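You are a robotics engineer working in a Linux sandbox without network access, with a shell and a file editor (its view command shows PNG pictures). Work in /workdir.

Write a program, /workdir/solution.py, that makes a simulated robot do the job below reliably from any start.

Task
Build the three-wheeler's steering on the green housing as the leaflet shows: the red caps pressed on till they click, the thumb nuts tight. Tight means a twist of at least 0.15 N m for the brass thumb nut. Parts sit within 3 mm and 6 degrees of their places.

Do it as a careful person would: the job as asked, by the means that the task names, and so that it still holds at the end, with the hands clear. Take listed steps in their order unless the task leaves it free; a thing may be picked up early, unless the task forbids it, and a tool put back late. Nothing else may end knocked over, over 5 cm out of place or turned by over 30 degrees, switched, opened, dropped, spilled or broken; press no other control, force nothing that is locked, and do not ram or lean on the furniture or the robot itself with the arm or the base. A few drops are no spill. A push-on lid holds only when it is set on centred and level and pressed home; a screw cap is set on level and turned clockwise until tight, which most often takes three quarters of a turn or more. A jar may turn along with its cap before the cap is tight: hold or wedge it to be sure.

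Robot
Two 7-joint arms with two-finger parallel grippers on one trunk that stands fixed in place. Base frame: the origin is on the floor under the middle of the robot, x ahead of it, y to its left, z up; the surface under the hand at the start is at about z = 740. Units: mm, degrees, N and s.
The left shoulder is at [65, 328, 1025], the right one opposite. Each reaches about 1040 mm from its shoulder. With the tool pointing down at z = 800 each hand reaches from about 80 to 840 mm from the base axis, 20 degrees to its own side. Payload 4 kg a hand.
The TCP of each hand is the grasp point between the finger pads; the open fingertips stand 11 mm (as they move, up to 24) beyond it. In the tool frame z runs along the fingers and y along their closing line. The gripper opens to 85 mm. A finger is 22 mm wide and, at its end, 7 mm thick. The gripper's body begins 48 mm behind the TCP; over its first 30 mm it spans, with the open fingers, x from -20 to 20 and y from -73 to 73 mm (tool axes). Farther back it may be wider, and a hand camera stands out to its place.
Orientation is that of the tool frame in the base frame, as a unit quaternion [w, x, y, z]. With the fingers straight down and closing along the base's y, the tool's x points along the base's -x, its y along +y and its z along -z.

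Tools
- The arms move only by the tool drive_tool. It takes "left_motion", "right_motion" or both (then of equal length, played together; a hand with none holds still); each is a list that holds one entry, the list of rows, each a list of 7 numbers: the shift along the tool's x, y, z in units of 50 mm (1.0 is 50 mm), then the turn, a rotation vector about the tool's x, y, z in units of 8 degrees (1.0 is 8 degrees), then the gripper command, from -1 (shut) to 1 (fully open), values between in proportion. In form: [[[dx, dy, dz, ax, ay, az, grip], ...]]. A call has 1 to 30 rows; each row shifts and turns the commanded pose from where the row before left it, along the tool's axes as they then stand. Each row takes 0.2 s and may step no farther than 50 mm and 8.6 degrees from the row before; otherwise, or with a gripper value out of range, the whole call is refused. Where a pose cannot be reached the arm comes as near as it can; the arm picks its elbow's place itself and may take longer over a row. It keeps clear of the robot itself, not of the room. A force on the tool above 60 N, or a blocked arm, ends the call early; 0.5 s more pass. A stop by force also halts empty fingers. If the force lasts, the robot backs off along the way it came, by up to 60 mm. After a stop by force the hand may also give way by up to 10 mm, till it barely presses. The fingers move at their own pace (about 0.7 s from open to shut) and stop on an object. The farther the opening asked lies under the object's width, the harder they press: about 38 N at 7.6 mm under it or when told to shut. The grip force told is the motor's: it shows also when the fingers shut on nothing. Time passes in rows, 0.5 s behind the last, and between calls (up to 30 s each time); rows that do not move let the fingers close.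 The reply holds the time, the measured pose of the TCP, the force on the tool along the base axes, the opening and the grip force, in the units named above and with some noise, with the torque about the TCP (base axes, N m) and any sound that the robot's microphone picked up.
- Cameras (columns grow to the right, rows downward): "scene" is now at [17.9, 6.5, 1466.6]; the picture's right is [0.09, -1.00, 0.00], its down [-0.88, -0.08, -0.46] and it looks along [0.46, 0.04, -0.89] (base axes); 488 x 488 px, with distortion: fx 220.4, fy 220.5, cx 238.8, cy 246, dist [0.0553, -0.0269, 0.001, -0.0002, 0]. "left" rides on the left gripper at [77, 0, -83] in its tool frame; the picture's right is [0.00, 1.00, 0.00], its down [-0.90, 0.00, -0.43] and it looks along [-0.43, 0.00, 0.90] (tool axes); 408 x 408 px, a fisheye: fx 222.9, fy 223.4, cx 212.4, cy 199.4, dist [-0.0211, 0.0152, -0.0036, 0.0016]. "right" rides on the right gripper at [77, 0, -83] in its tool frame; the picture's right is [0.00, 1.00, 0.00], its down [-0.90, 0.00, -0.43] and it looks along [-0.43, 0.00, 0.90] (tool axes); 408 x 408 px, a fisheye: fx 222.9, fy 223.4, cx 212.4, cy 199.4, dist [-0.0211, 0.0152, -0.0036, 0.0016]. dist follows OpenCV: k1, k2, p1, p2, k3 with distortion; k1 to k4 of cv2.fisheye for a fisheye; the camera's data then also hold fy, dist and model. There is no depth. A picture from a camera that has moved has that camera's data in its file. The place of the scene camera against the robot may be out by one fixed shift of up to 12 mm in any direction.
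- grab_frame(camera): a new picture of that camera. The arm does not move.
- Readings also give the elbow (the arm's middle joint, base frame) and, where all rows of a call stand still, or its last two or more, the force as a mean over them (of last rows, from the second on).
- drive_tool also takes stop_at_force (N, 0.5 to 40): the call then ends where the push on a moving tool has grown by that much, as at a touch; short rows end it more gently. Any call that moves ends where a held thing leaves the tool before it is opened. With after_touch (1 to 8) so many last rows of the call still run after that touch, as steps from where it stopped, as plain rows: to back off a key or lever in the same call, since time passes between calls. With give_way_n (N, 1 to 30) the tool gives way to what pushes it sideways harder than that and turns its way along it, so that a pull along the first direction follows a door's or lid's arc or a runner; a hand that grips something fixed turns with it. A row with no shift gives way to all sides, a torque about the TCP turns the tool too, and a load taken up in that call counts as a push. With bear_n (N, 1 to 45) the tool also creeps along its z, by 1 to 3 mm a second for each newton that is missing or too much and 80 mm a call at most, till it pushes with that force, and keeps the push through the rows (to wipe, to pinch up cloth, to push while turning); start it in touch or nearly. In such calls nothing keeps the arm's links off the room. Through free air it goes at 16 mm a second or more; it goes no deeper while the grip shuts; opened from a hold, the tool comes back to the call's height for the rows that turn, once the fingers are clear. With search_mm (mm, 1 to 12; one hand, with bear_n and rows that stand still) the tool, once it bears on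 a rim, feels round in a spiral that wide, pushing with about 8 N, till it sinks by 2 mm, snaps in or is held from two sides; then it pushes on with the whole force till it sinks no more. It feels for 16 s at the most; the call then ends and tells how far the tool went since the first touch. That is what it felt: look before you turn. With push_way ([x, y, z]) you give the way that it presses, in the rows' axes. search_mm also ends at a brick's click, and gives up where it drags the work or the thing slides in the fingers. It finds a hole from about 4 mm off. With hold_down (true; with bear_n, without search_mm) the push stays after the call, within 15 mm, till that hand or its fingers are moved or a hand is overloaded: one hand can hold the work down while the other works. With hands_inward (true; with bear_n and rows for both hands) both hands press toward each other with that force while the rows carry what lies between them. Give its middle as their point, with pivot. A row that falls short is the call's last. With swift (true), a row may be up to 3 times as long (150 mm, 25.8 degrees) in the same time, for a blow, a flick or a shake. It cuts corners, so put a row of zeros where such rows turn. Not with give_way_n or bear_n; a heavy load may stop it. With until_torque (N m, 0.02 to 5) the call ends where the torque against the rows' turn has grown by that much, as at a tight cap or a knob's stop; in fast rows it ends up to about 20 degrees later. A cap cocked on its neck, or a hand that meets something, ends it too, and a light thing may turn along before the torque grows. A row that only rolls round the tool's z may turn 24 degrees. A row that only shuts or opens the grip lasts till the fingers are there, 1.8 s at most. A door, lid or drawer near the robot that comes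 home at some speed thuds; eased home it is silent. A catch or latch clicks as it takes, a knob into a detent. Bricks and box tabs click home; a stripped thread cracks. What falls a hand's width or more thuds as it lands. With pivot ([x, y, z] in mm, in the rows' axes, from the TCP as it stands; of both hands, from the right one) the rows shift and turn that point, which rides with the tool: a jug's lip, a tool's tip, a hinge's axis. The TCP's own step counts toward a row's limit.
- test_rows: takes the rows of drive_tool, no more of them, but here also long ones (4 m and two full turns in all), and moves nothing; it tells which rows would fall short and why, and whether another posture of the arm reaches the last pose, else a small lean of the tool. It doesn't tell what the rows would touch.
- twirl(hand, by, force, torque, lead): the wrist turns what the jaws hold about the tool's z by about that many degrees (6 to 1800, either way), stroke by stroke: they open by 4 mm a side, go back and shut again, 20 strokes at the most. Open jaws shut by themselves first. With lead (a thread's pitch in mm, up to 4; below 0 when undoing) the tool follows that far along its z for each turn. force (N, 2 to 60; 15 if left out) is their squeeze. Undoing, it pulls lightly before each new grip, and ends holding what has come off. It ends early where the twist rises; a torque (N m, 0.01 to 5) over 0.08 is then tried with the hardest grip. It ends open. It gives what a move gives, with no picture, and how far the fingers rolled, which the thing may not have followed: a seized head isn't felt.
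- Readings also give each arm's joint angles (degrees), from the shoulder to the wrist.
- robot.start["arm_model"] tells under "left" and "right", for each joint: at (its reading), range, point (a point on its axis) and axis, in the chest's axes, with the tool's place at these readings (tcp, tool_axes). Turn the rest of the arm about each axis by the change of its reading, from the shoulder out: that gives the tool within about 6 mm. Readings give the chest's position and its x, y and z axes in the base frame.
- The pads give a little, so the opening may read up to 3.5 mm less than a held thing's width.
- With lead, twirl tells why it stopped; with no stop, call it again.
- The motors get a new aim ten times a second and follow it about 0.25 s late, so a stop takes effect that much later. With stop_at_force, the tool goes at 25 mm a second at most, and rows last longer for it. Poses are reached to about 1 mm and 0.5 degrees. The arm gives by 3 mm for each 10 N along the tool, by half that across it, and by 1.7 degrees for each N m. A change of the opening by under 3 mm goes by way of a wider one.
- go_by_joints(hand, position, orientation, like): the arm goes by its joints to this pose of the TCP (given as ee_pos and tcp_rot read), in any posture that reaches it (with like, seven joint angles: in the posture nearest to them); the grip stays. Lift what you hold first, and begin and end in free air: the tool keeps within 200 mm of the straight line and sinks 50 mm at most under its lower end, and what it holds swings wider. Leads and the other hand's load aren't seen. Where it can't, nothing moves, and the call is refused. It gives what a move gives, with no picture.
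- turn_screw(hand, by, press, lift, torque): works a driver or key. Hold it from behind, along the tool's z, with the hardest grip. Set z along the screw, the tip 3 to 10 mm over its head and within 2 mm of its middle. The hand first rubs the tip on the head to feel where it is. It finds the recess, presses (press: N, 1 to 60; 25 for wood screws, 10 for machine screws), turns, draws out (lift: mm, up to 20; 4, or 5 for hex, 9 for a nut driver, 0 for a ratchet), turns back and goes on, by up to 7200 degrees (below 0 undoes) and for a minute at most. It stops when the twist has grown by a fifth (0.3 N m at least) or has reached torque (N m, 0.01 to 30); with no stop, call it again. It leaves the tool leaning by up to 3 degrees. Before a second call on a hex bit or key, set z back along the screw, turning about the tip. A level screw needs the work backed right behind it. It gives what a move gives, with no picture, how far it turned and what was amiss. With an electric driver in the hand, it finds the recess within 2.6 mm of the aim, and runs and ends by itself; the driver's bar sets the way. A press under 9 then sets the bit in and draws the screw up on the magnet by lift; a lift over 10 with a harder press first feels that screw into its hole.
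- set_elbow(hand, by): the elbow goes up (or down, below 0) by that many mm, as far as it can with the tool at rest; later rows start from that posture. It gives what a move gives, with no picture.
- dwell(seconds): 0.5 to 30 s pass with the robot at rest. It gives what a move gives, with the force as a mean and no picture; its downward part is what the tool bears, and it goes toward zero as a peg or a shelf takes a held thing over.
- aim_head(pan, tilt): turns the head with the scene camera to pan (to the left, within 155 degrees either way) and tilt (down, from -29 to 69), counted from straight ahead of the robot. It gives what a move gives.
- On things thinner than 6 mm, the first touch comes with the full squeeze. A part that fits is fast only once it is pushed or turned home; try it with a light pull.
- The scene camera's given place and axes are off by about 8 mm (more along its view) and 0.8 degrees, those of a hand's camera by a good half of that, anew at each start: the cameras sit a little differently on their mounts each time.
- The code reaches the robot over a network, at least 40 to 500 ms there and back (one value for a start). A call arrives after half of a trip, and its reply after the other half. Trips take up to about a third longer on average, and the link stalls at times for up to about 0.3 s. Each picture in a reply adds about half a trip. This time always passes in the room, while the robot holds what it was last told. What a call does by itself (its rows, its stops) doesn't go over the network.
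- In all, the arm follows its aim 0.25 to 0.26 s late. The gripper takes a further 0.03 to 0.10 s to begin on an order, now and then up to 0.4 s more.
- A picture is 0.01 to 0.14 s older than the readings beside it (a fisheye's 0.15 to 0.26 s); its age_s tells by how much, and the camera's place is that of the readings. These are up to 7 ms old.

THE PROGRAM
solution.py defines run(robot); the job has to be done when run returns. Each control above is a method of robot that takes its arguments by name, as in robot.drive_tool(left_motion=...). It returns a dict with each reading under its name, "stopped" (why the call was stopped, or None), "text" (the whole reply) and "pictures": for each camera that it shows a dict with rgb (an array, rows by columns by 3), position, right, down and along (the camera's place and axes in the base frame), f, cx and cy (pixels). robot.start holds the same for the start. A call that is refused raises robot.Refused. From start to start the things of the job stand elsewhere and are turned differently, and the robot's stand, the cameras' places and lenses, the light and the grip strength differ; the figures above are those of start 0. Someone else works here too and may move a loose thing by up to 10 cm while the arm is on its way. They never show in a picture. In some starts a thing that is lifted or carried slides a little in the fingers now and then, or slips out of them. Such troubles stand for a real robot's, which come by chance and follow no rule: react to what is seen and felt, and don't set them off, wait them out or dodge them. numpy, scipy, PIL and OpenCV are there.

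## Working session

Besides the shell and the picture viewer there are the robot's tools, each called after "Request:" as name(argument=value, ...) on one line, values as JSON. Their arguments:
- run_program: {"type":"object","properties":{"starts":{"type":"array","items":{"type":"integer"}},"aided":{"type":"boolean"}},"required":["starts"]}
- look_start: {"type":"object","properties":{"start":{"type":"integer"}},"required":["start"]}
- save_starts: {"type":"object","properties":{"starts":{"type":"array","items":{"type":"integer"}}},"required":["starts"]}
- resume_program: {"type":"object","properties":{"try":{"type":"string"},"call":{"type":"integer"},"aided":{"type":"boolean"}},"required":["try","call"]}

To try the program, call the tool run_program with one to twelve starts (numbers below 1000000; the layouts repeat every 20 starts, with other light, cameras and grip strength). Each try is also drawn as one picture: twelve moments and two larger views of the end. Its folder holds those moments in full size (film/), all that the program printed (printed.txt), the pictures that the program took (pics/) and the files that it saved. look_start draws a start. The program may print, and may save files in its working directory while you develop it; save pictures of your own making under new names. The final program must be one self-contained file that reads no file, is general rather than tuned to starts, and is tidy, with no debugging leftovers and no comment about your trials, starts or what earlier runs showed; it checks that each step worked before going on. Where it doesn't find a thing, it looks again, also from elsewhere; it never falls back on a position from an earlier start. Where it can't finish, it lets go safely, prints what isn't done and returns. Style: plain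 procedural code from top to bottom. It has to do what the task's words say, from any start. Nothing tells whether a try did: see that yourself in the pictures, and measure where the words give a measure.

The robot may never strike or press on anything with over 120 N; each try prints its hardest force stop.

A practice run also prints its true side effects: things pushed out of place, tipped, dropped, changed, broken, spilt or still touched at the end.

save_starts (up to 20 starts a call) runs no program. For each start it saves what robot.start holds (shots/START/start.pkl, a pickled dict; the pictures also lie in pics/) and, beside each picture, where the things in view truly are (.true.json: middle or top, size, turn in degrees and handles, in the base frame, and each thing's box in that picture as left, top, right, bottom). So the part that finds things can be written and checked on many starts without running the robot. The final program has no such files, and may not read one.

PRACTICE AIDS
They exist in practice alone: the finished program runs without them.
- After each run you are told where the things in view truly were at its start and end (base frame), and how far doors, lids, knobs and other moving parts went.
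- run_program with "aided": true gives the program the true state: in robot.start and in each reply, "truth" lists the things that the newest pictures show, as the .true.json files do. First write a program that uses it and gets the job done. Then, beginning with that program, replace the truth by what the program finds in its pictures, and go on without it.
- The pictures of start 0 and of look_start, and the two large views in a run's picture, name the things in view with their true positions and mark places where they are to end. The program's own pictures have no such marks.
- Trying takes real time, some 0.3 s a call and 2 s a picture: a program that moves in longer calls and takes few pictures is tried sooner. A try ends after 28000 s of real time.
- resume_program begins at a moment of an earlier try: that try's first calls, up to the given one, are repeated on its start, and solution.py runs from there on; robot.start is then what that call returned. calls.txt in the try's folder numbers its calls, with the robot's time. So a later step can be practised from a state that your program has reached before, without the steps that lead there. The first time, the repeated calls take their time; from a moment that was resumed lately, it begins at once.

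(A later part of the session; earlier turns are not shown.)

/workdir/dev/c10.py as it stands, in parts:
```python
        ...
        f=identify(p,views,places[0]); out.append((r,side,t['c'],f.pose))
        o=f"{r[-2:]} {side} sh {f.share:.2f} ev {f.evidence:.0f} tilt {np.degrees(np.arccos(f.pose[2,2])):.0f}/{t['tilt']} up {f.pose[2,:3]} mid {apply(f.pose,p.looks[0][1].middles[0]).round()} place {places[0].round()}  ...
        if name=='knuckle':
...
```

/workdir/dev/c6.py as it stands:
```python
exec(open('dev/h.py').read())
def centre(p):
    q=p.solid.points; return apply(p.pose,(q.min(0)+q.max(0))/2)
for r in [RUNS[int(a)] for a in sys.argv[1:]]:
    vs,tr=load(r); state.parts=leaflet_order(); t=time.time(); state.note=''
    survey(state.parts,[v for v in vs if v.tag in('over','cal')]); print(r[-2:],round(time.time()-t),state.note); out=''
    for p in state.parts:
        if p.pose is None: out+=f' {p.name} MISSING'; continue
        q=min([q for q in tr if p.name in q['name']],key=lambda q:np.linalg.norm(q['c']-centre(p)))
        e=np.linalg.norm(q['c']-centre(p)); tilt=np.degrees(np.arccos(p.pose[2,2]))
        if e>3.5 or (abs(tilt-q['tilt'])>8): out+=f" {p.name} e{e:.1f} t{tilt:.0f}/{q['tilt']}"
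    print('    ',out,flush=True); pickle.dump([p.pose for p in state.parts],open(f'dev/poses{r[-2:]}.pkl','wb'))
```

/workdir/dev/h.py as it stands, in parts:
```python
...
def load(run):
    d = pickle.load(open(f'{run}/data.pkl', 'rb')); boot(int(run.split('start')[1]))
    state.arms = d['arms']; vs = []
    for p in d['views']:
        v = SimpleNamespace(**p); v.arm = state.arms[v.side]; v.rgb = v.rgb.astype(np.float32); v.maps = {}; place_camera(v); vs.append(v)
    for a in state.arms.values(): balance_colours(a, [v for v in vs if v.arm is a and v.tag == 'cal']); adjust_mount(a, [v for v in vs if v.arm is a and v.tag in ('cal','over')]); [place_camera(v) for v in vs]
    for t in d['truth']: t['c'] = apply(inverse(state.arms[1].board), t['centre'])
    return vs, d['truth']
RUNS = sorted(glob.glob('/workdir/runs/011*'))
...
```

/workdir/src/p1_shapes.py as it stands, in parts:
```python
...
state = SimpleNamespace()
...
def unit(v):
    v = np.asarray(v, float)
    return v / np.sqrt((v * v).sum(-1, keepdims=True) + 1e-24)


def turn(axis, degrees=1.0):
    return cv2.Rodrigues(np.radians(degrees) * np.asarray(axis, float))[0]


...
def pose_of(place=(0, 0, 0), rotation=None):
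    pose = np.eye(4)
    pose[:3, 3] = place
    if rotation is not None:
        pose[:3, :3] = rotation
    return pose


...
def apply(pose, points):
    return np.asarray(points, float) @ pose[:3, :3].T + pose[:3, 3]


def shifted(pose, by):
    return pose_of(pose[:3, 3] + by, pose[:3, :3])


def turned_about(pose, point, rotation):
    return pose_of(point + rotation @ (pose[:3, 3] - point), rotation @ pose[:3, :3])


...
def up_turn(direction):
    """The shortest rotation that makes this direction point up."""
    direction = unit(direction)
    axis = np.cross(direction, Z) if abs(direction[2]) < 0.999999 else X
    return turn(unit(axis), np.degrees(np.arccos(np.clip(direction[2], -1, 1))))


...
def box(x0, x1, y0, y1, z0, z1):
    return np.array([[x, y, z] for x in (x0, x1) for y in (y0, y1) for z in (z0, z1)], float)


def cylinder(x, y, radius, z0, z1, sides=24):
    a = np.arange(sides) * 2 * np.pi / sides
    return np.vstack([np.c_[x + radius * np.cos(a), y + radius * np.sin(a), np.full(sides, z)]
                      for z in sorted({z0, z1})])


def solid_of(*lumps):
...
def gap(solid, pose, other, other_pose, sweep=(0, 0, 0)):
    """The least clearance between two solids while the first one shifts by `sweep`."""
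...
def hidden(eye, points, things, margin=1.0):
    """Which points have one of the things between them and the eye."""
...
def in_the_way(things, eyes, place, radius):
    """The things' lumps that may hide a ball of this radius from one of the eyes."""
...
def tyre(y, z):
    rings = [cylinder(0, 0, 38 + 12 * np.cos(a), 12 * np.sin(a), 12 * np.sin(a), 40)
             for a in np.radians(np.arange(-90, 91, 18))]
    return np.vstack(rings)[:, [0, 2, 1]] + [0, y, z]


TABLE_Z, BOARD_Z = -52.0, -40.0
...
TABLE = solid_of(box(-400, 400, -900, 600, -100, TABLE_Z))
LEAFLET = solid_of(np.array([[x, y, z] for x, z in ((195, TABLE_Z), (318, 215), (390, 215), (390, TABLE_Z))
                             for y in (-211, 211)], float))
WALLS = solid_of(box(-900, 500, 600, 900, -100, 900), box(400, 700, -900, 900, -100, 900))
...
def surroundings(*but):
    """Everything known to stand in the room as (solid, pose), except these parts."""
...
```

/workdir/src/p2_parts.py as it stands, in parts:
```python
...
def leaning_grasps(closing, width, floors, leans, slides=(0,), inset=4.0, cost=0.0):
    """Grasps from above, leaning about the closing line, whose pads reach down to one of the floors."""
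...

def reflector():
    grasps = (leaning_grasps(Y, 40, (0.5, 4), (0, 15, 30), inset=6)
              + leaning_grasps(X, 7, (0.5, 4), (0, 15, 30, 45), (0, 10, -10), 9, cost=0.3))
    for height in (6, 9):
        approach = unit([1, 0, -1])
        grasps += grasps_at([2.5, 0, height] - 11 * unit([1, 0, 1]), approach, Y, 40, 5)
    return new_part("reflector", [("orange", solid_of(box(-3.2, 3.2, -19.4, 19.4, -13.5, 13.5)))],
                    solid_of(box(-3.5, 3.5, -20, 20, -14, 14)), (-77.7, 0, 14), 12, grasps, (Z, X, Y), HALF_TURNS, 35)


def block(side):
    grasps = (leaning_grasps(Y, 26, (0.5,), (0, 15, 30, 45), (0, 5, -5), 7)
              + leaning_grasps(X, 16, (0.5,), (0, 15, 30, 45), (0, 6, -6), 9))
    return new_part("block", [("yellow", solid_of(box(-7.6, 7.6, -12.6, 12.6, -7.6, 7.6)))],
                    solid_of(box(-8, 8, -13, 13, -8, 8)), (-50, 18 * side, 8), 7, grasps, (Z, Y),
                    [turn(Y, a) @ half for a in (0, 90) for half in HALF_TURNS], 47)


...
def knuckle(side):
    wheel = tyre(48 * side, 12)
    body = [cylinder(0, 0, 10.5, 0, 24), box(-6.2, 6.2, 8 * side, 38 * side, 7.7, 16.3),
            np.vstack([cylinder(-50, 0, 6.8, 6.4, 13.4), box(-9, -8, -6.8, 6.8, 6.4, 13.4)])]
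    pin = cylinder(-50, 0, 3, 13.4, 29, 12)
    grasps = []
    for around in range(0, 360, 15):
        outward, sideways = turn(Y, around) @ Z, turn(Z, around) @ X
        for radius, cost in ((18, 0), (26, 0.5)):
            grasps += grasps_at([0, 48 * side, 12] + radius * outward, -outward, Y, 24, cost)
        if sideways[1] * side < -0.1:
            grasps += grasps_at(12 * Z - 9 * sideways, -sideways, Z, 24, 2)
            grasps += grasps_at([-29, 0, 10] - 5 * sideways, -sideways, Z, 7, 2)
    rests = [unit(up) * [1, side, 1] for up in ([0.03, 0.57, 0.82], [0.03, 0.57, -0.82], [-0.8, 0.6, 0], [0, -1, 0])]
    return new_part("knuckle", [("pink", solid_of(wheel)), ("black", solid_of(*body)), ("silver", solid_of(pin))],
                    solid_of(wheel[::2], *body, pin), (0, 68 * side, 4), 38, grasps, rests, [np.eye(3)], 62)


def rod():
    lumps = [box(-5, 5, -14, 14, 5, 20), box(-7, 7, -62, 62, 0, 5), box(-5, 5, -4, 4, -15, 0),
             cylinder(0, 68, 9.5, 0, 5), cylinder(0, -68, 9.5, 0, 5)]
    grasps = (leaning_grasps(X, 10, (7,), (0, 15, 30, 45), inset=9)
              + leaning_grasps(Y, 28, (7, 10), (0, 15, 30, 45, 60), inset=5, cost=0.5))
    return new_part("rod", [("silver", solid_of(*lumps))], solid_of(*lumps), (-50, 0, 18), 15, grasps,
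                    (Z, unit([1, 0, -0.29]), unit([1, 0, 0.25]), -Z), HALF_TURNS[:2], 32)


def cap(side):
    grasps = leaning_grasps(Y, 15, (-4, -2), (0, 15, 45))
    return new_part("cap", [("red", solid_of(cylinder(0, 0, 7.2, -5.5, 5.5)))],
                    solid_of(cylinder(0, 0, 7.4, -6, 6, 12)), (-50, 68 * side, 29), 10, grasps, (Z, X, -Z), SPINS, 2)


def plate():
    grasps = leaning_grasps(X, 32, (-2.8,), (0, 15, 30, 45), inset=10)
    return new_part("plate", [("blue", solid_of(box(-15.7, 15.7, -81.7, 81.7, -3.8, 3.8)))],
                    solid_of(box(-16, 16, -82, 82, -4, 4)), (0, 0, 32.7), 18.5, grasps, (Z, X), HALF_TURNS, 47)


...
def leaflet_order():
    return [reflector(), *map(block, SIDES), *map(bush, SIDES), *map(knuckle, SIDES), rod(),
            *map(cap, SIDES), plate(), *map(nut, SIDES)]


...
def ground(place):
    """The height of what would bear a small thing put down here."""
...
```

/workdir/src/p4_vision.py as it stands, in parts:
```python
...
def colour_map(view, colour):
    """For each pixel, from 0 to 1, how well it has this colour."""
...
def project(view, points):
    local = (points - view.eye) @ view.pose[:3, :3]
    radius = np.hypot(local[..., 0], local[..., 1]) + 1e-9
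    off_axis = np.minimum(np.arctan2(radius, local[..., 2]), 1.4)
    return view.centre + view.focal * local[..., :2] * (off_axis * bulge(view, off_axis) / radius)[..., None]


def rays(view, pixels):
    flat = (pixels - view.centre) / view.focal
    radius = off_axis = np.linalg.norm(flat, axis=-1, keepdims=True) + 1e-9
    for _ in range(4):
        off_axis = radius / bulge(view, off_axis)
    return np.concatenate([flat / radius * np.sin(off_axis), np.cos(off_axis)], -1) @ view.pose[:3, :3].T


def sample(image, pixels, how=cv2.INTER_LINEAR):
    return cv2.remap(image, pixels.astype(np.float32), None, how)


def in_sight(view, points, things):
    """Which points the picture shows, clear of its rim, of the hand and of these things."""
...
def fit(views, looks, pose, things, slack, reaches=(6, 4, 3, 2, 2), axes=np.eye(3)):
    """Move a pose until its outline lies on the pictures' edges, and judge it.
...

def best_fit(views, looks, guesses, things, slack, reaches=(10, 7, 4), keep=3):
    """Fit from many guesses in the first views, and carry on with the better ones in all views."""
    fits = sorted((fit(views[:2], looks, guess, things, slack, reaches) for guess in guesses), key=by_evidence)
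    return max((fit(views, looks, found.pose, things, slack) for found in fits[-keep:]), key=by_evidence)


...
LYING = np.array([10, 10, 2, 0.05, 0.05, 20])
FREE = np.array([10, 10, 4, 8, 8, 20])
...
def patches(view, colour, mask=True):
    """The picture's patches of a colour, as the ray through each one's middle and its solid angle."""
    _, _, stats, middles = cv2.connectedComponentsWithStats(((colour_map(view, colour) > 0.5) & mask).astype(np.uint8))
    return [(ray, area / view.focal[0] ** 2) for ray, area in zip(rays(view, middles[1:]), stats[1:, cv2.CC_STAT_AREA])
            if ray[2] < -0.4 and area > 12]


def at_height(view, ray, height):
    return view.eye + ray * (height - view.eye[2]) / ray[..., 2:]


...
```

View /workdir/pics/m.png

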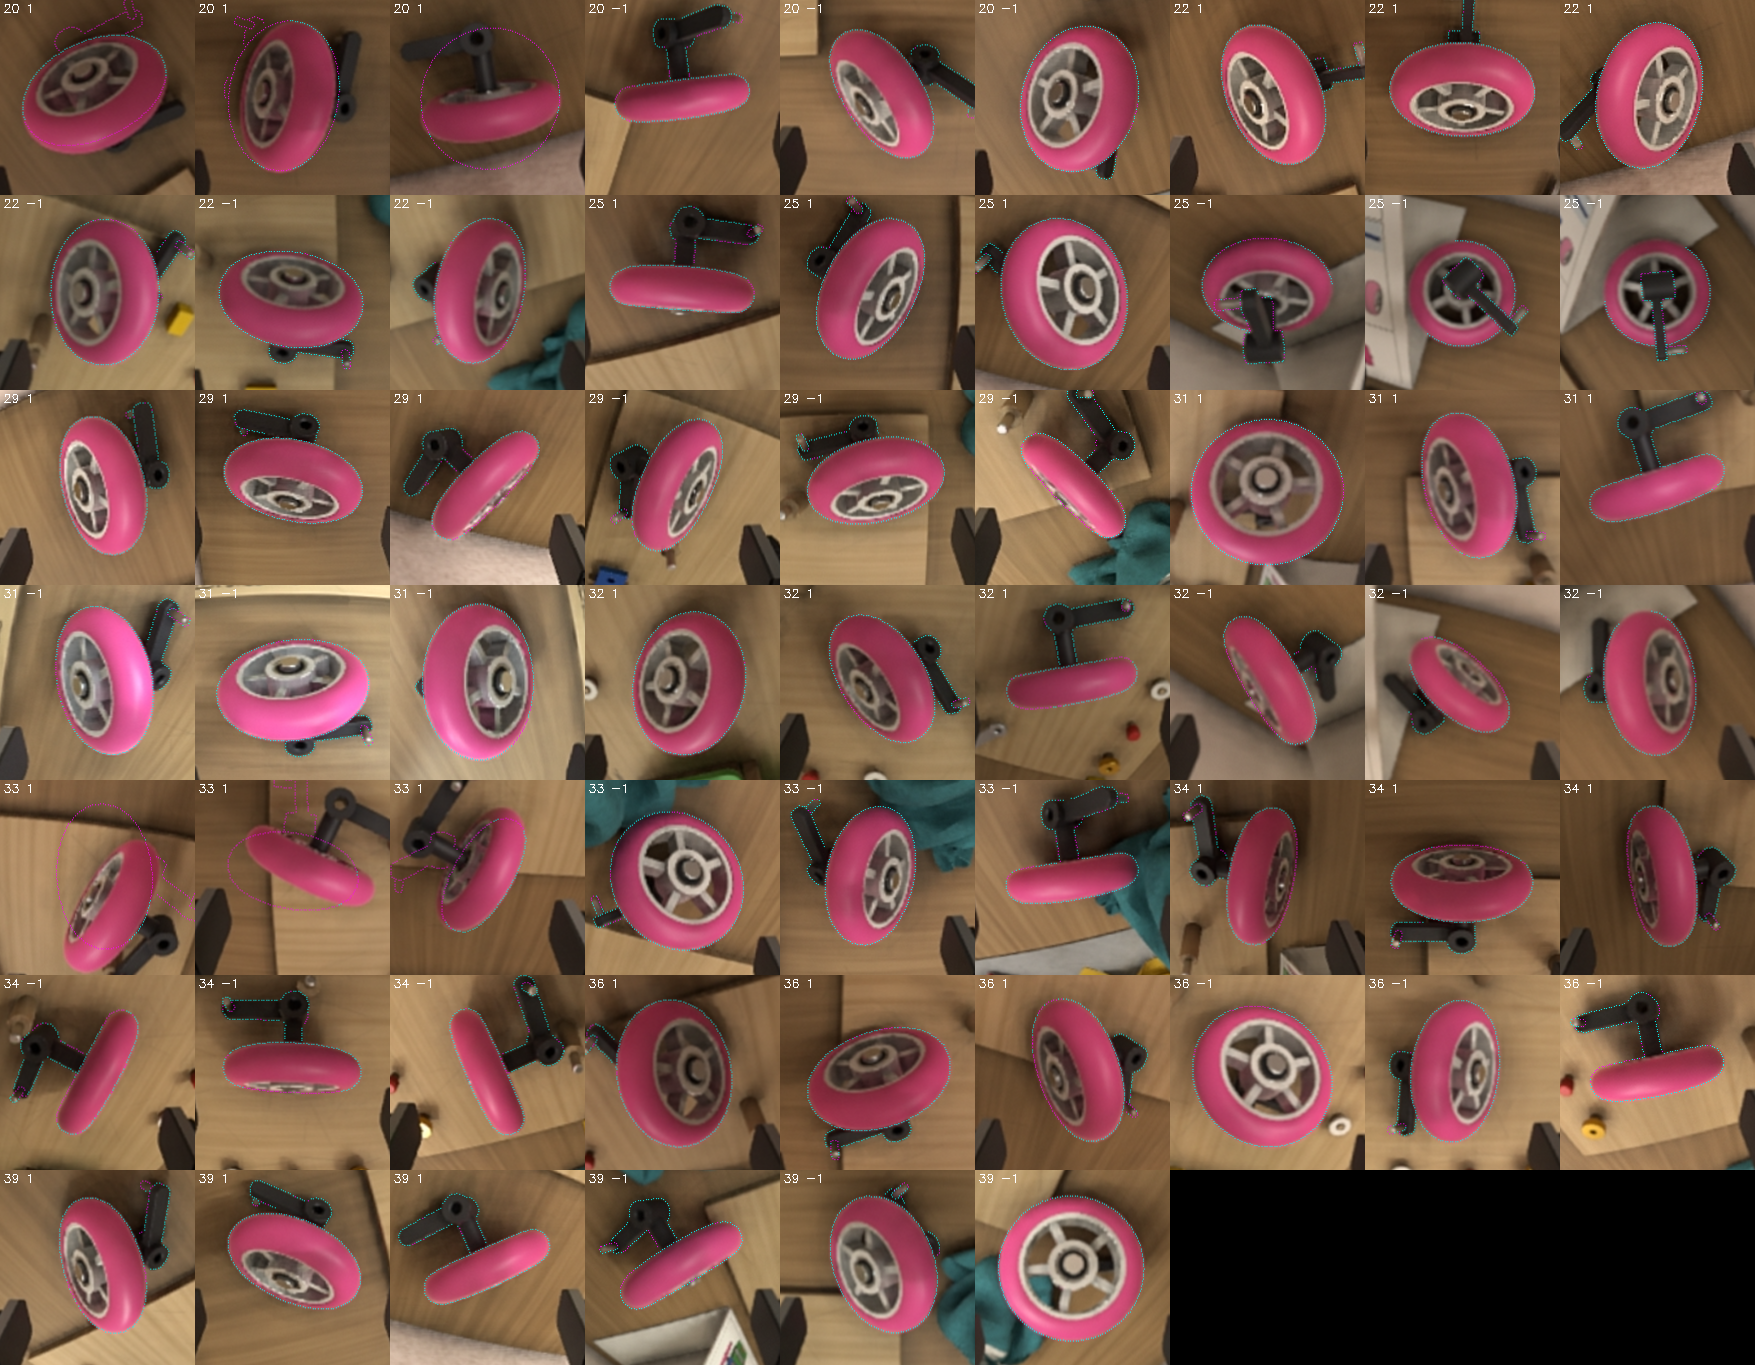

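```bash
cd /workdir && cat > src/p5_find.py <<'E'
# ---------------------------------------------------------------- finding the parts

def screens(*but):
    """What can hide a part from a camera."""
    return [(solid, pose) for solid, pose in surroundings(*but)
            if not any(solid is other for other in (TABLE, WALLS, *state.cloth))]


def table_mask(view):
    """The pixels that show the table, not the hand, the leaflet or the room around."""
    if "table" not in view.maps:
        size = view.rgb.shape[0]
        grid = np.stack(np.meshgrid(*[np.arange(4, size, 8)] * 2), -1)
        ways = rays(view, grid.reshape(-1, 2))
        points = at_height(view, ways, BOARD_Z)
        seen = (ways[:, 2] < -0.35) & (np.abs(points[:, :2]) < [410, 610]).all(1)
        seen[seen] = in_sight(view, points[seen], [(LEAFLET, np.eye(4))])
        view.maps["table"] = cv2.resize(seen.reshape(grid.shape[:2]).astype(np.float32), (size, size)) > 0.6
    return view.maps["table"]


def sightings(part, views):
    """Where the views agree on a patch of this part's colour and size, the surest places first."""
    colour, solid = part.looks[0]
    least, middle, most = np.sort(np.ptp(solid.points, axis=0))
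    others = [(other.solid, other.pose) for other in state.parts if other is not part and other.pose is not None]
    lines = []
    for view in views:
        for ray, spread in patches(view, colour, table_mask(view)):
            for floor in (0, BOARD_Z, TABLE_Z):
                place = at_height(view, ray, floor + 0.45 * middle)
                if ground(place) > floor - 1:
                    break
            away = np.linalg.norm(place - view.eye)
            area = spread * away ** 2
            if 0.5 * least * middle < area < 2 * middle * most and not hidden(view.eye, place[None], others, 3)[0]:
                lines.append((place, np.eye(3) - np.outer(ray, ray), min(area, least * most) / away))
    if not lines:
        return []
    points, across, weights = map(np.array, zip(*lines))
    near, places = 6 + 0.1 * most, []
    while weights.max() > 0 and len(places) < 8:
        tries = []
        for point in points[weights > 0]:
            place = point
            for scale in (2, 1, 1):
                misses = np.linalg.norm(np.einsum("nij,nj->ni", across, points - place), axis=1)
                votes = weights / (1 + (misses / near / scale) ** 6)
                pulls = across * (votes / votes.sum())[:, None, None]
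                place = np.linalg.solve(pulls.sum(0) + 0.003 * np.eye(3), np.einsum("nij,nj->i", pulls, points) + 0.003 * point)
            tries.append((votes.sum(), place, misses < max(near, misses[weights > 0].min() + 1)))
        _, place, used = max(tries, key=lambda one: one[0])
        places.append(place)
        weights = weights * ~used
    return places


def fill(views, looks, pose):
    """How much of the outline's inside has the right colour in the views."""
    colour, solid = looks[0]
    inside = apply(pose, np.vstack([middle + share * (lump[::len(lump) // 24 + 1] - middle)
                                    for lump, middle in zip(solid.lumps, solid.middles) for share in (0.4, 0.8)]))
    return np.mean([sample(colour_map(view, colour), project(view, inside)[None]).mean() for view in views])


def centred(part, rotation, place):
    return pose_of(place - rotation @ part.looks[0][1].middles[0], rotation)


def identify_plain(part, views, place, things):
    """Try every way a part can lie flat; let it lean only if that fits clearly better."""
    fits = []
    for up in part.rests:
        guesses = []
        for yaw in range(0, 360, 15):
            guess = pose_of(rotation=turn(Z, yaw) @ up_turn(up))
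            if all(np.sum(guess * (other @ part.turns), axis=(1, 2)).max() < 3.97 for other in guesses):
                guesses.append(guess)
        guesses = sorted((shifted(guess, place) for guess in guesses), key=lambda pose: -fill(views, part.looks, pose))
        fits += [fit(views[:3], part.looks, guess, things, LYING, (10, 6, 3)) for guess in guesses[:2]]
    best = [one.pose for one in sorted(fits, key=by_evidence)[-4:]]
    flat = max((fit(views, part.looks, pose, things, LYING, (4, 2)) for pose in best),
               key=lambda one: one.share + 0.05 * (one.pose[2, 2] > 0.9))
    leaning = max((fit(views, part.looks, pose, things, FREE, (8, 6, 4, 3, 2, 2)) for pose in best), key=by_evidence)
    return leaning if leaning.share > flat.share + 0.08 else flat


def identify_knuckle(part, views, place, things):
    """Fit the wheel first, then find on which side of it the body sits and how it is turned."""
    guesses = [centred(part, turn(Z, yaw) @ turn(X, lean), place)
               for lean, yaw in [(90, 0)] + [(30, yaw) for yaw in range(0, 360, 45)]]
    wheel = best_fit(views, part.looks[:1], guesses, things, FREE, (16, 10, 6, 4), keep=2)
    if wheel.share < 0.4:
        return wheel
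    guesses = [wheel.pose @ turned_about(np.eye(4), part.looks[0][1].middles[0], flip @ turn(Y, roll))
               for flip in HALF_TURNS[:2] for roll in range(0, 360, 15)]
    guesses = [guess for guess in guesses if apply(guess, part.solid.points)[:, 2].min() > TABLE_Z - 9] or guesses
    guesses.sort(key=lambda pose: -fill(views, part.looks[1:], pose))
    return max((fit(views, part.looks, guess, things, FREE) for guess in guesses[:5]), key=by_evidence)


def identify(part, views, place):
    """The part's most likely pose with its middle near this place, from the views that show it best."""
    radius = np.linalg.norm(part.solid.points - part.looks[0][1].middles[0], axis=1).max()
    probes = place + radius * box(-0.5, 0.5, -0.5, 0.5, 0, 0.2)
    views = sorted(views, key=lambda view: np.linalg.norm(view.eye - place)
                   / (in_sight(view, probes, screens(part)).mean() ** 2 + 0.01))[:4]
    things = in_the_way(screens(part), [view.eye for view in views], place, radius + 5)
    return (identify_knuckle if part.name == "knuckle" else identify_plain)(part, views, place, things)


def mirrored(pose):
    """Where the other knuckle would be if its wheel and arm lay as this one's do."""
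    return pose @ pose_of(24 * Z, turn(X, 180))


def survey(parts, views):
    """Give each of these parts its pose from the views; twins go to the side of their places."""
    for name in ("knuckle", "plate", "cap", "block", "nut", "reflector", "rod", "bush"):
        twins, fits = [part for part in parts if part.name == name], []
        for place in sightings(twins[0], views)[:len(twins) + 4] if twins else []:
            if sum(found.share > 0.8 for found in fits) < len(twins):
                fits.append(identify(twins[0], views, place))
        poses = []
        for found in sorted(fits, key=lambda found: -found.share):
            if found.share > 0.5 and all(gap(twins[0].solid, found.pose, twins[0].solid, pose) > -2 for pose in poses):
                poses.append(found.pose)
        state.note = getattr(state, 'note', '') + f' {name} ' + ','.join(f'{f.share:.2f}' for f in fits)
        for part, pose in zip(twins, sorted(poses[:len(twins)], key=lambda pose: -pose[1, 3])):
            part.pose = mirrored(pose) if name == "knuckle" and part is not twins[0] else pose


E
sed -i 's/^LYING = .*/LYING = np.array([10, 10, 5, 0.01, 0.01, 20])/; s/^FREE = .*/FREE = np.array([10, 10, 5, 15, 15, 20])/' src/p4_vision.py
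export OMP_NUM_THREADS=1 OPENBLAS_NUM_THREADS=1; python3 dev/c10.py knuckle 1.3 150 9 60 | cut -c1-40 | paste - - - & python3 dev/c10.py cap 4 36 10 40 | cut -c1-30 | paste - - - -; python3 dev/c10.py block 4 36 10 40 | cut -c1-32 | paste - - - -; wait; python3 dev/c10.py rod 1.6 220 5 15
```

```text
20 1 sh 0.90 ev 35 tilt 0/0 up	20 -1 sh 0.92 ev 35 tilt 0/0 u	22 1 sh 0.89 ev 32 tilt 0/0 up	22 -1 sh 0.91 ev 33 tilt 0/0 u
25 1 sh 0.89 ev 33 tilt 0/0 up	25 -1 sh 0.92 ev 36 tilt 0/0 u	29 1 sh 0.89 ev 31 tilt 0/0 up	29 -1 sh 0.88 ev 30 tilt 0/0 u
31 1 sh 0.89 ev 34 tilt 0/0 up	31 -1 sh 0.90 ev 35 tilt 0/0 u	32 1 sh 0.90 ev 32 tilt 0/0 up	32 -1 sh 0.85 ev 30 tilt 0/0 u
33 1 sh 0.90 ev 34 tilt 0/0 up	33 -1 sh 0.90 ev 32 tilt 0/0 u	34 1 sh 0.92 ev 34 tilt 0/0 up	34 -1 sh 0.86 ev 29 tilt 0/0 u
36 1 sh 0.87 ev 31 tilt 0/0 up	36 -1 sh 0.94 ev 34 tilt 0/0 u	39 1 sh 0.87 ev 30 tilt 0/0 up	39 -1 sh 0.89 ev 30 tilt 0/0 u
20 1 sh 0.86 ev 302 tilt 145/145 up [ 0.	20 -1 sh 0.84 ev 272 tilt 125/125 up [-0	22 1 sh 0.94 ev 353 tilt 90/90 up [-0.78
22 -1 sh 0.83 ev 257 tilt 35/35 up [ 0.0	25 1 sh 0.87 ev 310 tilt 36/36 up [0.13 	25 -1 sh 0.72 ev 183 tilt 92/91 up [ 0.0
29 1 sh 0.87 ev 289 tilt 145/145 up [ 0.	29 -1 sh 0.83 ev 268 tilt 35/35 up [ 0.0	31 1 sh 0.85 ev 285 tilt 35/35 up [0.   
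31 -1 sh 0.86 ev 286 tilt 35/35 up [ 0.0	32 1 sh 0.82 ev 247 tilt 35/35 up [0.01 	32 -1 sh 0.76 ev 167 tilt 145/145 up [-0
33 1 sh 0.72 ev 222 tilt 3/3 up [0.   0.	33 -1 sh 0.85 ev 279 tilt 126/125 up [-0	34 1 sh 0.36 ev -14 tilt 15/24 up [0.18 
34 -1 sh 0.73 ev 225 tilt 18/18 up [ 0.0	36 1 sh 0.77 ev 232 tilt 34/35 up [-0.  	36 -1 sh 0.81 ev 249 tilt 34/35 up [ 0.0
39 1 sh 0.88 ev 299 tilt 145/145 up [ 0.	39 -1 sh 0.89 ev 285 tilt 44/44 up [ 0.1	
20 1 sh 0.97 ev 61 tilt 0/0 up [	20 -1 sh 0.86 ev 51 tilt 0/0 up 	22 1 sh 0.79 ev 46 tilt 0/0 up [	22 -1 sh 0.77 ev 42 tilt 0/0 up 
25 1 sh 0.82 ev 24 tilt 90/0 up 	25 1 sh 0.88 ev 59 tilt 0/0 up [	29 1 sh 0.93 ev 55 tilt 0/0 up [	29 -1 sh 0.82 ev 46 tilt 0/0 up 
31 1 sh 0.83 ev 49 tilt 0/0 up [	31 -1 sh 0.90 ev 61 tilt 0/0 up 	32 1 sh 0.89 ev 54 tilt 0/0 up [	32 -1 sh 0.80 ev 46 tilt 0/0 up 
33 -1 sh 0.90 ev 50 tilt 0/0 up 	33 -1 sh 0.76 ev 38 tilt 0/0 up 	34 -1 sh 0.81 ev 47 tilt 0/0 up 	34 -1 sh 0.59 ev 29 tilt 31/43 u
36 1 sh 0.73 ev 52 tilt 0/90 up 	36 -1 sh 0.85 ev 52 tilt 0/0 up 	39 1 sh 0.83 ev 47 tilt 0/0 up [	39 -1 sh 0.80 ev 44 tilt 0/0 up 
20 1 sh 0.76 ev 222 tilt 0/0 up [-0.  0.  1.] mid [ 47. 140. -13.] place [ 50. 139. -22.] low -40.7
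22 1 sh 0.75 ev 214 tilt 106/106 up [ 0.96 -0.   -0.28] mid [-11. 430. -45.] place [-10. 421. -44.] low -52.2
25 1 sh 0.76 ev 217 tilt 0/0 up [-0. -0.  1.] mid [ 69. 216. -13.] place [ 72. 216. -21.] low -40.5
29 1 sh 0.75 ev 196 tilt 0/0 up [ 0. -0.  1.] mid [ 72. 203. -13.] place [ 74. 203. -24.] low -40.3
31 1 sh 0.73 ev 182 tilt 0/0 up [ 0. -0.  1.] mid [ 64. 165. -13.] place [ 65. 164. -33.] low -40.4
32 1 sh 0.75 ev 176 tilt 0/0 up [ 0. -0.  1.] mid [103. 353. -13.] place [101. 354. -41.] low -40.9
33 1 sh 0.77 ev 5 tilt 180/0 up [-0. -0. -1.] mid [-40. 185. -69.] place [-39. 183. -55.] low -76.8
34 1 sh 0.00 ev 0 tilt 106/0 up [ 0.96  0.   -0.28] mid [149. 103. -58.] place [137. 103. -55.] low -65.1
36 1 sh 0.75 ev 195 tilt 12/11 up [-0.02 -0.2   0.98] mid [ 83. 156. -13.] place [ 94. 153. -21.] low -41.2
39 1 sh 0.76 ev 176 tilt 3/0 up [-0.04  0.    1.  ] mid [140. 105. -11.] place [135. 104. -52.] low -38.9
```

View /workdir/pics/m.png

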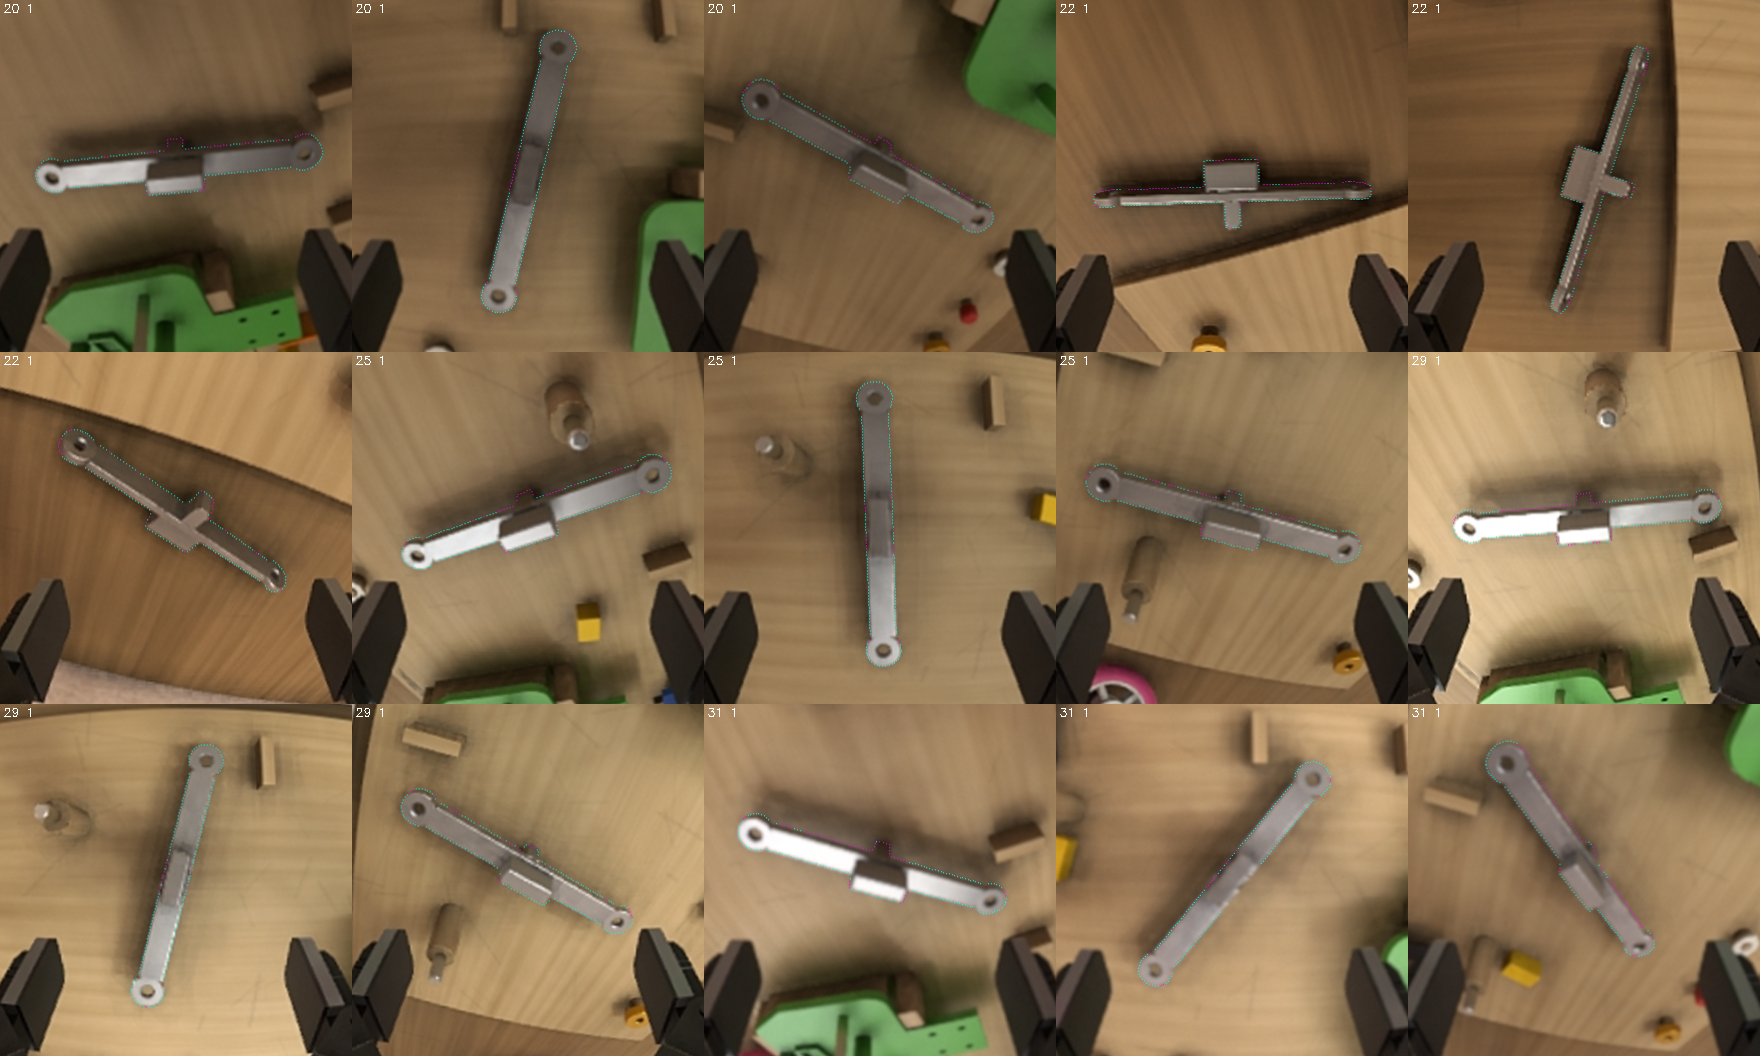

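```bash
cd /workdir && python3 - <<'E'
s=open('/workdir/src/p5_find.py').read()
s=s.replace("        places.append(place)\n        weights","        places.append(np.array([*place[:2], max(place[2], ground(place) + least / 2)]))\n        weights")
s=s.replace("for yaw in range(0, 360, 45)]]","for yaw in range(0, 360, 30)]]").replace("(16, 10, 6, 4), keep=2)","(16, 12, 8, 4))")
open('/workdir/src/p5_find.py','w').write(s)
s=open('/workdir/src/p4_vision.py').read()
s=s.replace("reaches=(10, 7, 4), keep=3)","reaches)").replace("fits[-keep:]","fits[-3:]").replace("fit(views[:2], looks, guess","fit(views[:3], looks, guess")
open('/workdir/src/p4_vision.py','w').write(s)
E
cat > dev/c11.py <<'E'
exec(open('dev/h.py').read())
name=sys.argv[1]; D=[]; cache={}
for r in RUNS:
    vs,tr=load(r); state.parts=leaflet_order()
    for t in [t for t in tr if name in t['name']]:
        side=1 if t['c'][1]>0 else -1
        p=[p for p in state.parts if p.name==name][0 if side>0 else -1]
        views=sorted([v for v in vs if v.side==side and in_sight(v,t['c'][None]+[0,0,8],screens())[0]],key=lambda v:np.linalg.norm(v.eye-t['c']))[:4]
        pl=sorted(sightings(p,views),key=lambda q:np.hypot(*(q-t['c'])[:2]))
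        f=identify(p,views,pl[0] if name=='knuckle' else t['c'])
        if f.share>.55 and abs(np.degrees(np.arccos(f.pose[2,2]))-t['tilt'])<3: D.append([views,side,f.pose,in_the_way(screens(p),[v.eye for v in views],t['c'],80)])
def rb(a,b,c,r): return np.vstack([box(-a,a,-b+r,b-r,-c+r,c-r),box(-a+r,a-r,-b,b,-c+r,c-r),box(-a+r,a-r,-b+r,b-r,-c,c)])
def ty(y,R,a,b): return np.vstack([cylinder(0,0,R-a+a*np.cos(t),b*np.sin(t),b*np.sin(t),40) for t in np.radians(np.arange(-90,91,18))])[:,[0,2,1]]+[0,y,12]
M=dict(
rod=(lambda q,s:[('silver',solid_of(box(-q[0],q[0],-q[1],q[1],5,q[2]),box(-q[3],q[3],-62,62,2.5-q[4],2.5+q[4]),cylinder(0,0,q[5],q[6],0,12),cylinder(0,68,q[7],q[8],q[9]),cylinder(0,-68,q[7],q[8],q[9])))],[5,14,20,7,2.5,4,-15,9.5,0,5]),
cap=(lambda q,s:[('red',solid_of(np.vstack([cylinder(0,0,q[0],-q[1],q[2]),cylinder(0,0,q[3],6,6)])))],[7.2,6,4.5,6]),
nut=(lambda q,s:[('brass',solid_of(cylinder(0,0,q[0],q[1],6.3),cylinder(0,0,q[2],q[3],-2.2)))],[12.2,-2.2,7,-6.3]),
bush=(lambda q,s:[('silver',solid_of(cylinder(0,0,q[0],-q[1],q[1])))],[10.2,1.9]),
block=(lambda q,s:[('yellow',solid_of(rb(q[0],q[1],q[0],q[2])))],[8,13,1]),
reflector=(lambda q,s:[('orange',solid_of(rb(*q)))],[3.5,20,14,1]),
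plate=(lambda q,s:[('blue',solid_of(rb(*q)))],[16,82,4,1]),
knuckle=(lambda q,s:[('pink',solid_of(ty(48*s,*q[:3]))),('black',solid_of(cylinder(0,q[12]*s,q[3],12-q[4],12+q[4]),box(-q[5],q[5],8*s,38*s,12-q[6],12+q[6]) if len(sys.argv)<3 else cylinder(0,0,q[5],8*s,38*s,16)[:,[0,2,1]]+12*Z,np.vstack([cylinder(-q[10],q[12]*s,q[7],q[8],q[9]),box(-9,-8,-q[7]+q[12]*s,q[7]+q[12]*s,q[8],q[9])]))),('silver',solid_of(cylinder(-50,q[12]*s,3,13.4,q[11],12)))],[50,12,12,10.5,12,6.2,4.3,6.8,6.4,13.4,50,29,0]))
f,q=M[name]; q=np.array(q,float)
def ev(q,keep=False):
    tot=[]
    for d in D:
        r=fit(d[0],f(q,d[1]),d[2],d[3],FREE if name=='knuckle' else LYING,(2,)); tot.append(r.share)
        if keep: d[2]=r.pose
    return np.mean(tot)
b=ev(q,True); print(name,len(D),b)
for h in (.5,.3,.2):
    for k in range(len(q)):
        e=np.eye(len(q))[k]*h; b=ev(q,True); lo,hi=ev(q-e),ev(q+e); c=lo+hi-2*b
        q=q+e*(np.clip((lo-hi)/2/c,-1.5,1.5) if c<0 else np.sign(hi-lo))
print(name,q,ev(q,True),'z',np.sort([d[2][2,3] for d in D]).round(1))
E
export OMP_NUM_THREADS=1 OPENBLAS_NUM_THREADS=1; (for n in rod cap nut bush block reflector plate; do python3 dev/c11.py $n; done > /tmp/a 2>&1 & (python3 dev/c11.py knuckle; python3 dev/c11.py knuckle cyl) > /tmp/b 2>&1; wait); cat /tmp/a /tmp/b
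```

```text
rod 10 0.7539613018151691
rod [  4.15  13.78  20.06   6.7    2.57   4.12 -13.84   9.    -0.31   5.32] 0.7951223337857879 z [-41.9 -25.3 -25.3 -25.2 -25.1 -25.1 -25.  -24.9 -22.5 -22.4]
cap 20 0.8807794409194244
cap [7.23 5.83 5.12 5.7 ] 0.884717452542097 z [-27.2 -27.2 -26.9 -26.9 -26.8 -26.8 -26.7 -26.6 -26.6 -26.5 -26.5 -26.5 -26.3 -26.3 -26.3 -26.2 -26.2 -26.1 -25.8 -25.5]
nut 20 0.7837902690200498
nut [12.22 -2.59  6.81 -6.22] 0.7905274972715655 z [-26.1 -26.  -26.  -25.9 -25.8 -25.8 -25.8 -25.8 -25.7 -25.6 -25.6 -25.5 -25.3 -25.3 -25.2 -25.2 -25.1 -25.1 -25.  -24.9]
bush 11 0.8602823991522638
bush [10.37  0.49] 0.9324110530135232 z [-29.  -29.  -28.8 -28.8 -28.8 -28.8 -28.7 -28.7 -28.6 -28.5 -28.2]
block 18 0.7984529542801013
block [ 7.72 12.67  0.7 ] 0.8315357525995325 z [-44.4 -43.8 -43.6 -43.5 -43.3 -32.7 -32.5 -32.2 -32.2 -32.2 -32.1 -32.1 -32.  -31.6 -31.4 -31.3 -31.2 -30.5]
reflector 10 0.8350788948240027
reflector [ 3.35 19.56 13.77  0.67] 0.8524678555794238 z [-48.2 -47.6 -37.7 -37.2 -37.2 -37.1 -26.  -25.6 -25.6 -25.5]
plate 10 0.8613681986063544
plate [15.76 81.71  4.45  0.96] 0.8756583390842128 z [-26.4 -26.3 -26.3 -26.3 -26.3 -26.1 -26.1 -26.  -25.9 -25.7]
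knuckle 19 0.8147715876425777
knuckle [49.94 12.68 12.07 10.71 11.6   6.14  3.05  6.68  6.77 14.   50.28 27.81 -0.02] 0.8261463128495092 z [-45.8 -45.8 -44.  -41.5 -35.4 -35.1 -34.6 -34.1 -33.9 -33.9 -33.8 -29.5 -29.2 -26.7 -26.4 -26.3 -26.   -5.1  10.3]
knuckle 19 0.813439944129912
knuckle [49.95 12.66 12.06 10.68 11.69  6.84  4.3   6.65  6.7  13.92 50.26 27.6   0.03] 0.8271617695408363 z [-45.8 -45.8 -44.  -41.5 -35.4 -35.1 -34.6 -34.1 -34.  -33.9 -33.8 -29.5 -29.2 -26.8 -26.4 -26.3 -26.   -5.1  10.3]
```

```bash
cd /workdir && python3 - <<'E'
s=open('/workdir/src/p1_shapes.py').read()
s=s.replace('''def cylinder(x''','''def bevelled(x, y, z):
    return np.vstack([box(-1, 1, -1, 1, -1, 1) * ([x, y, z] - 0.7 * (1 - axis)) for axis in (X, Y, Z)])


def cylinder(x''')
s=s.replace("38 + 12 * np.cos(a)","37.3 + 12.65 * np.cos(a)")
open('/workdir/src/p1_shapes.py','w').write(s)
s=open('/workdir/src/p2_parts.py').read()
s=s.replace("box(-3.2, 3.2, -19.4, 19.4, -13.5, 13.5)","bevelled(3.35, 19.6, 13.8)").replace("box(-7.6, 7.6, -12.6, 12.6, -7.6, 7.6)","bevelled(7.75, 12.7, 7.75)").replace("box(-15.7, 15.7, -81.7, 81.7, -3.8, 3.8)","bevelled(15.8, 81.7, 4.2)")
s=s.replace("cylinder(0, 0, 10.5, 0, 24), box(-6.2, 6.2, 8 * side, 38 * side, 7.7, 16.3),","cylinder(0, 0, 10.7, 0.2, 23.8), cylinder(0, 12, 6.8, 8 * side, 38 * side, 16)[:, [0, 2, 1]],")
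s=s.replace("cylinder(-50, 0, 6.8, 6.4, 13.4), box(-9, -8, -6.8, 6.8, 6.4, 13.4)","cylinder(-50.2, 0, 6.7, 6.8, 13.9), box(-9, -8, -6.7, 6.7, 6.8, 13.9)").replace("cylinder(-50, 0, 3, 13.4, 29, 12)","cylinder(-50, 0, 3, 14, 28, 12)")
s=s.replace("""[box(-5, 5, -14, 14, 5, 20), box(-7, 7, -62, 62, 0, 5), box(-5, 5, -4, 4, -15, 0),
             cylinder(0, 68, 9.5, 0, 5), cylinder(0, -68, 9.5, 0, 5)]""","""[box(-4.2, 4.2, -13.8, 13.8, 5, 20), box(-6.7, 6.7, -62, 62, 0, 5), cylinder(0, 0, 4, -14.7, 0, 12),
             cylinder(0, 68, 9, -0.2, 5.2), cylinder(0, -68, 9, -0.2, 5.2)]""").replace("leaning_grasps(X, 10,","leaning_grasps(X, 9,")
s=s.replace("cylinder(0, 0, 7.2, -5.5, 5.5)","cylinder(0, 0, 7.2, -5.9, 5)")
s=s.replace("""    rests = [unit(up) * [1, side, 1] for up in ([0.03, 0.57, 0.82], [0.03, 0.57, -0.82], [-0.8, 0.6, 0], [0, -1, 0])]""","""    rests = [unit(up) * [1, side, 1] for up in ([0, 57, 82], [-58, 57, 58], [-78, 63, 0], [-58, 57, -58], [0, 57, -82], -Y)]""")
open('/workdir/src/p2_parts.py','w').write(s)
E
export OMP_NUM_THREADS=1 OPENBLAS_NUM_THREADS=1; (python3 dev/c6.py 0 1 2 3 4 > /tmp/a &  python3 dev/c6.py 5 6 7 8 9 > /tmp/b; wait); cat /tmp/a /tmp/b; grep -A1 -E "=====|shut" runs/009_start6/printed.txt | grep -E "===|shut" | cut -c1-100
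```

```text
20 5  knuckle 0.77,0.70 plate 0.90 cap 0.85,0.90 block 0.82,0.74,0.60,0.43 nut 0.85,0.70,0.68,0.00,0.01,0.00 reflector 0.93 rod 0.79,0.66,0.13,0.67,0.42 bush 0.94,0.30,0.28,0.20,0.19,0.92
      nut e292.6 t92/0
22 5  knuckle 0.72,0.89 plate 0.91 cap 0.92,0.96 block 0.81,0.94 nut 0.79,0.69,0.58,0.00 reflector 0.90 rod 0.66,0.65,0.12,0.86 bush 0.25,0.29,0.17,0.21,0.91,0.92
      rod e3.9 t93/106
25 4  knuckle 0.88,0.76,0.88 plate 0.91 cap 0.90,0.93 block 0.81,0.83 nut 0.62,0.82,0.77,0.07 reflector 0.87 rod 0.81 bush 0.35,0.14,0.20,0.92,0.14,0.94
      nut e3.6 t27/0
29 4  knuckle 0.84,0.86 plate 0.91 cap 0.89,0.93 block 0.89,0.84 nut 0.85,0.83 reflector 0.90 rod 0.81 bush 0.26,0.28,0.19,0.21,0.92,0.92
      nut e91.5 t90/0
31 5  knuckle 0.87,0.79,0.85 plate 0.91 cap 0.88,0.92 block 0.71,0.93,0.34,0.12 nut 0.40,0.78,0.37,0.83,0.82 reflector 0.31,0.15,0.55,0.38,0.34 rod 0.81 bush 0.92,0.21,0.18,0.17,0.23,0.91
      nut e7.3 t154/0
32 5  knuckle 0.89,0.85 plate 0.92 cap 0.87,0.89 block 0.88,0.79,0.40,0.54 nut 0.72,0.72,0.74,0.26,0.76,0.00 reflector 0.91 rod 0.69,0.09,0.64,0.81 bush 0.31,0.28,0.18,0.92,0.22,0.96
      nut e56.2 t90/0 nut e284.2 t90/0
33 4  knuckle 0.74,0.76 plate 0.91 cap 0.92,0.90 block 0.91,0.83 nut 0.70,0.71,0.74,0.10,0.28,0.10 reflector 0.67,0.22,0.28,0.19,0.10 rod 0.89 bush 0.21,0.18,0.17,0.18,0.93,0.92
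      reflector e7.6 t0/0 nut e4.6 t90/0 nut e204.6 t90/0
34 4  knuckle 0.75,0.80 plate 0.91 cap 0.87,0.91 block 0.82,0.85 nut 0.78,0.74,0.63,0.00,0.41 reflector 0.84 rod 0.82 bush 0.25,0.22,0.20,0.91,0.18,0.98
      bush e0.7 t10/0
36 6  knuckle 0.73,0.70 plate 0.90 cap 0.85,0.94 block 0.85,0.77,0.40,0.47 nut 0.36,0.82,0.75,0.62,0.11,0.00 reflector 0.83 rod 0.80,0.55,0.24,0.67,0.62 bush 0.94,0.19,0.17,0.15,0.20,0.91
      block e1.0 t0/90 nut e3.1 t17/0
39 5  knuckle 0.87,0.87 plate 0.93 cap 0.87,0.87 block 0.77,0.86,0.38,0.35 nut 0.72,0.84,0.71,0.58 reflector 0.40,0.88 rod 0.79,0.47,0.09,0.67,0.00 bush 0.24,0.12,0.18,0.19,0.94,0.93
      block e0.9 t9/0 nut e169.3 t90/0
===== knuckle
shut t227.3 p[574.8, 406.2, 840.1] F[0.08, -0.16, 0.0] o24.1 f24.5 
===== rod
shut t264.0 p[726.0, 191.3, 800.6] F[-0.07, -0.16, 0.14] o10.2 f25.0 
===== cap
shut t294.9 p[515.9, 341.4, 785.9] F[-0.12, 0.04, -0.18] o14.7 f20.2 
===== cap
shut t328.3 p[515.9, -168.5, 786.0] F[0.02, -0.18, -0.35] o14.7 f18.9 
===== plate
shut t357.7 p[725.2, -26.7, 788.9] F[0.11, 0.13, 0.28] o31.9 f21.8 
===== nut
shut t389.7 p[516.4, -228.3, 788.4] F[0.19, -0.28, 0.31] o23.8 f14.7 
===== nut
shut t608.8 p[516.1, 401.6, 788.7] F[0.16, -0.11, -0.2] o23.8 f15.0 
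```

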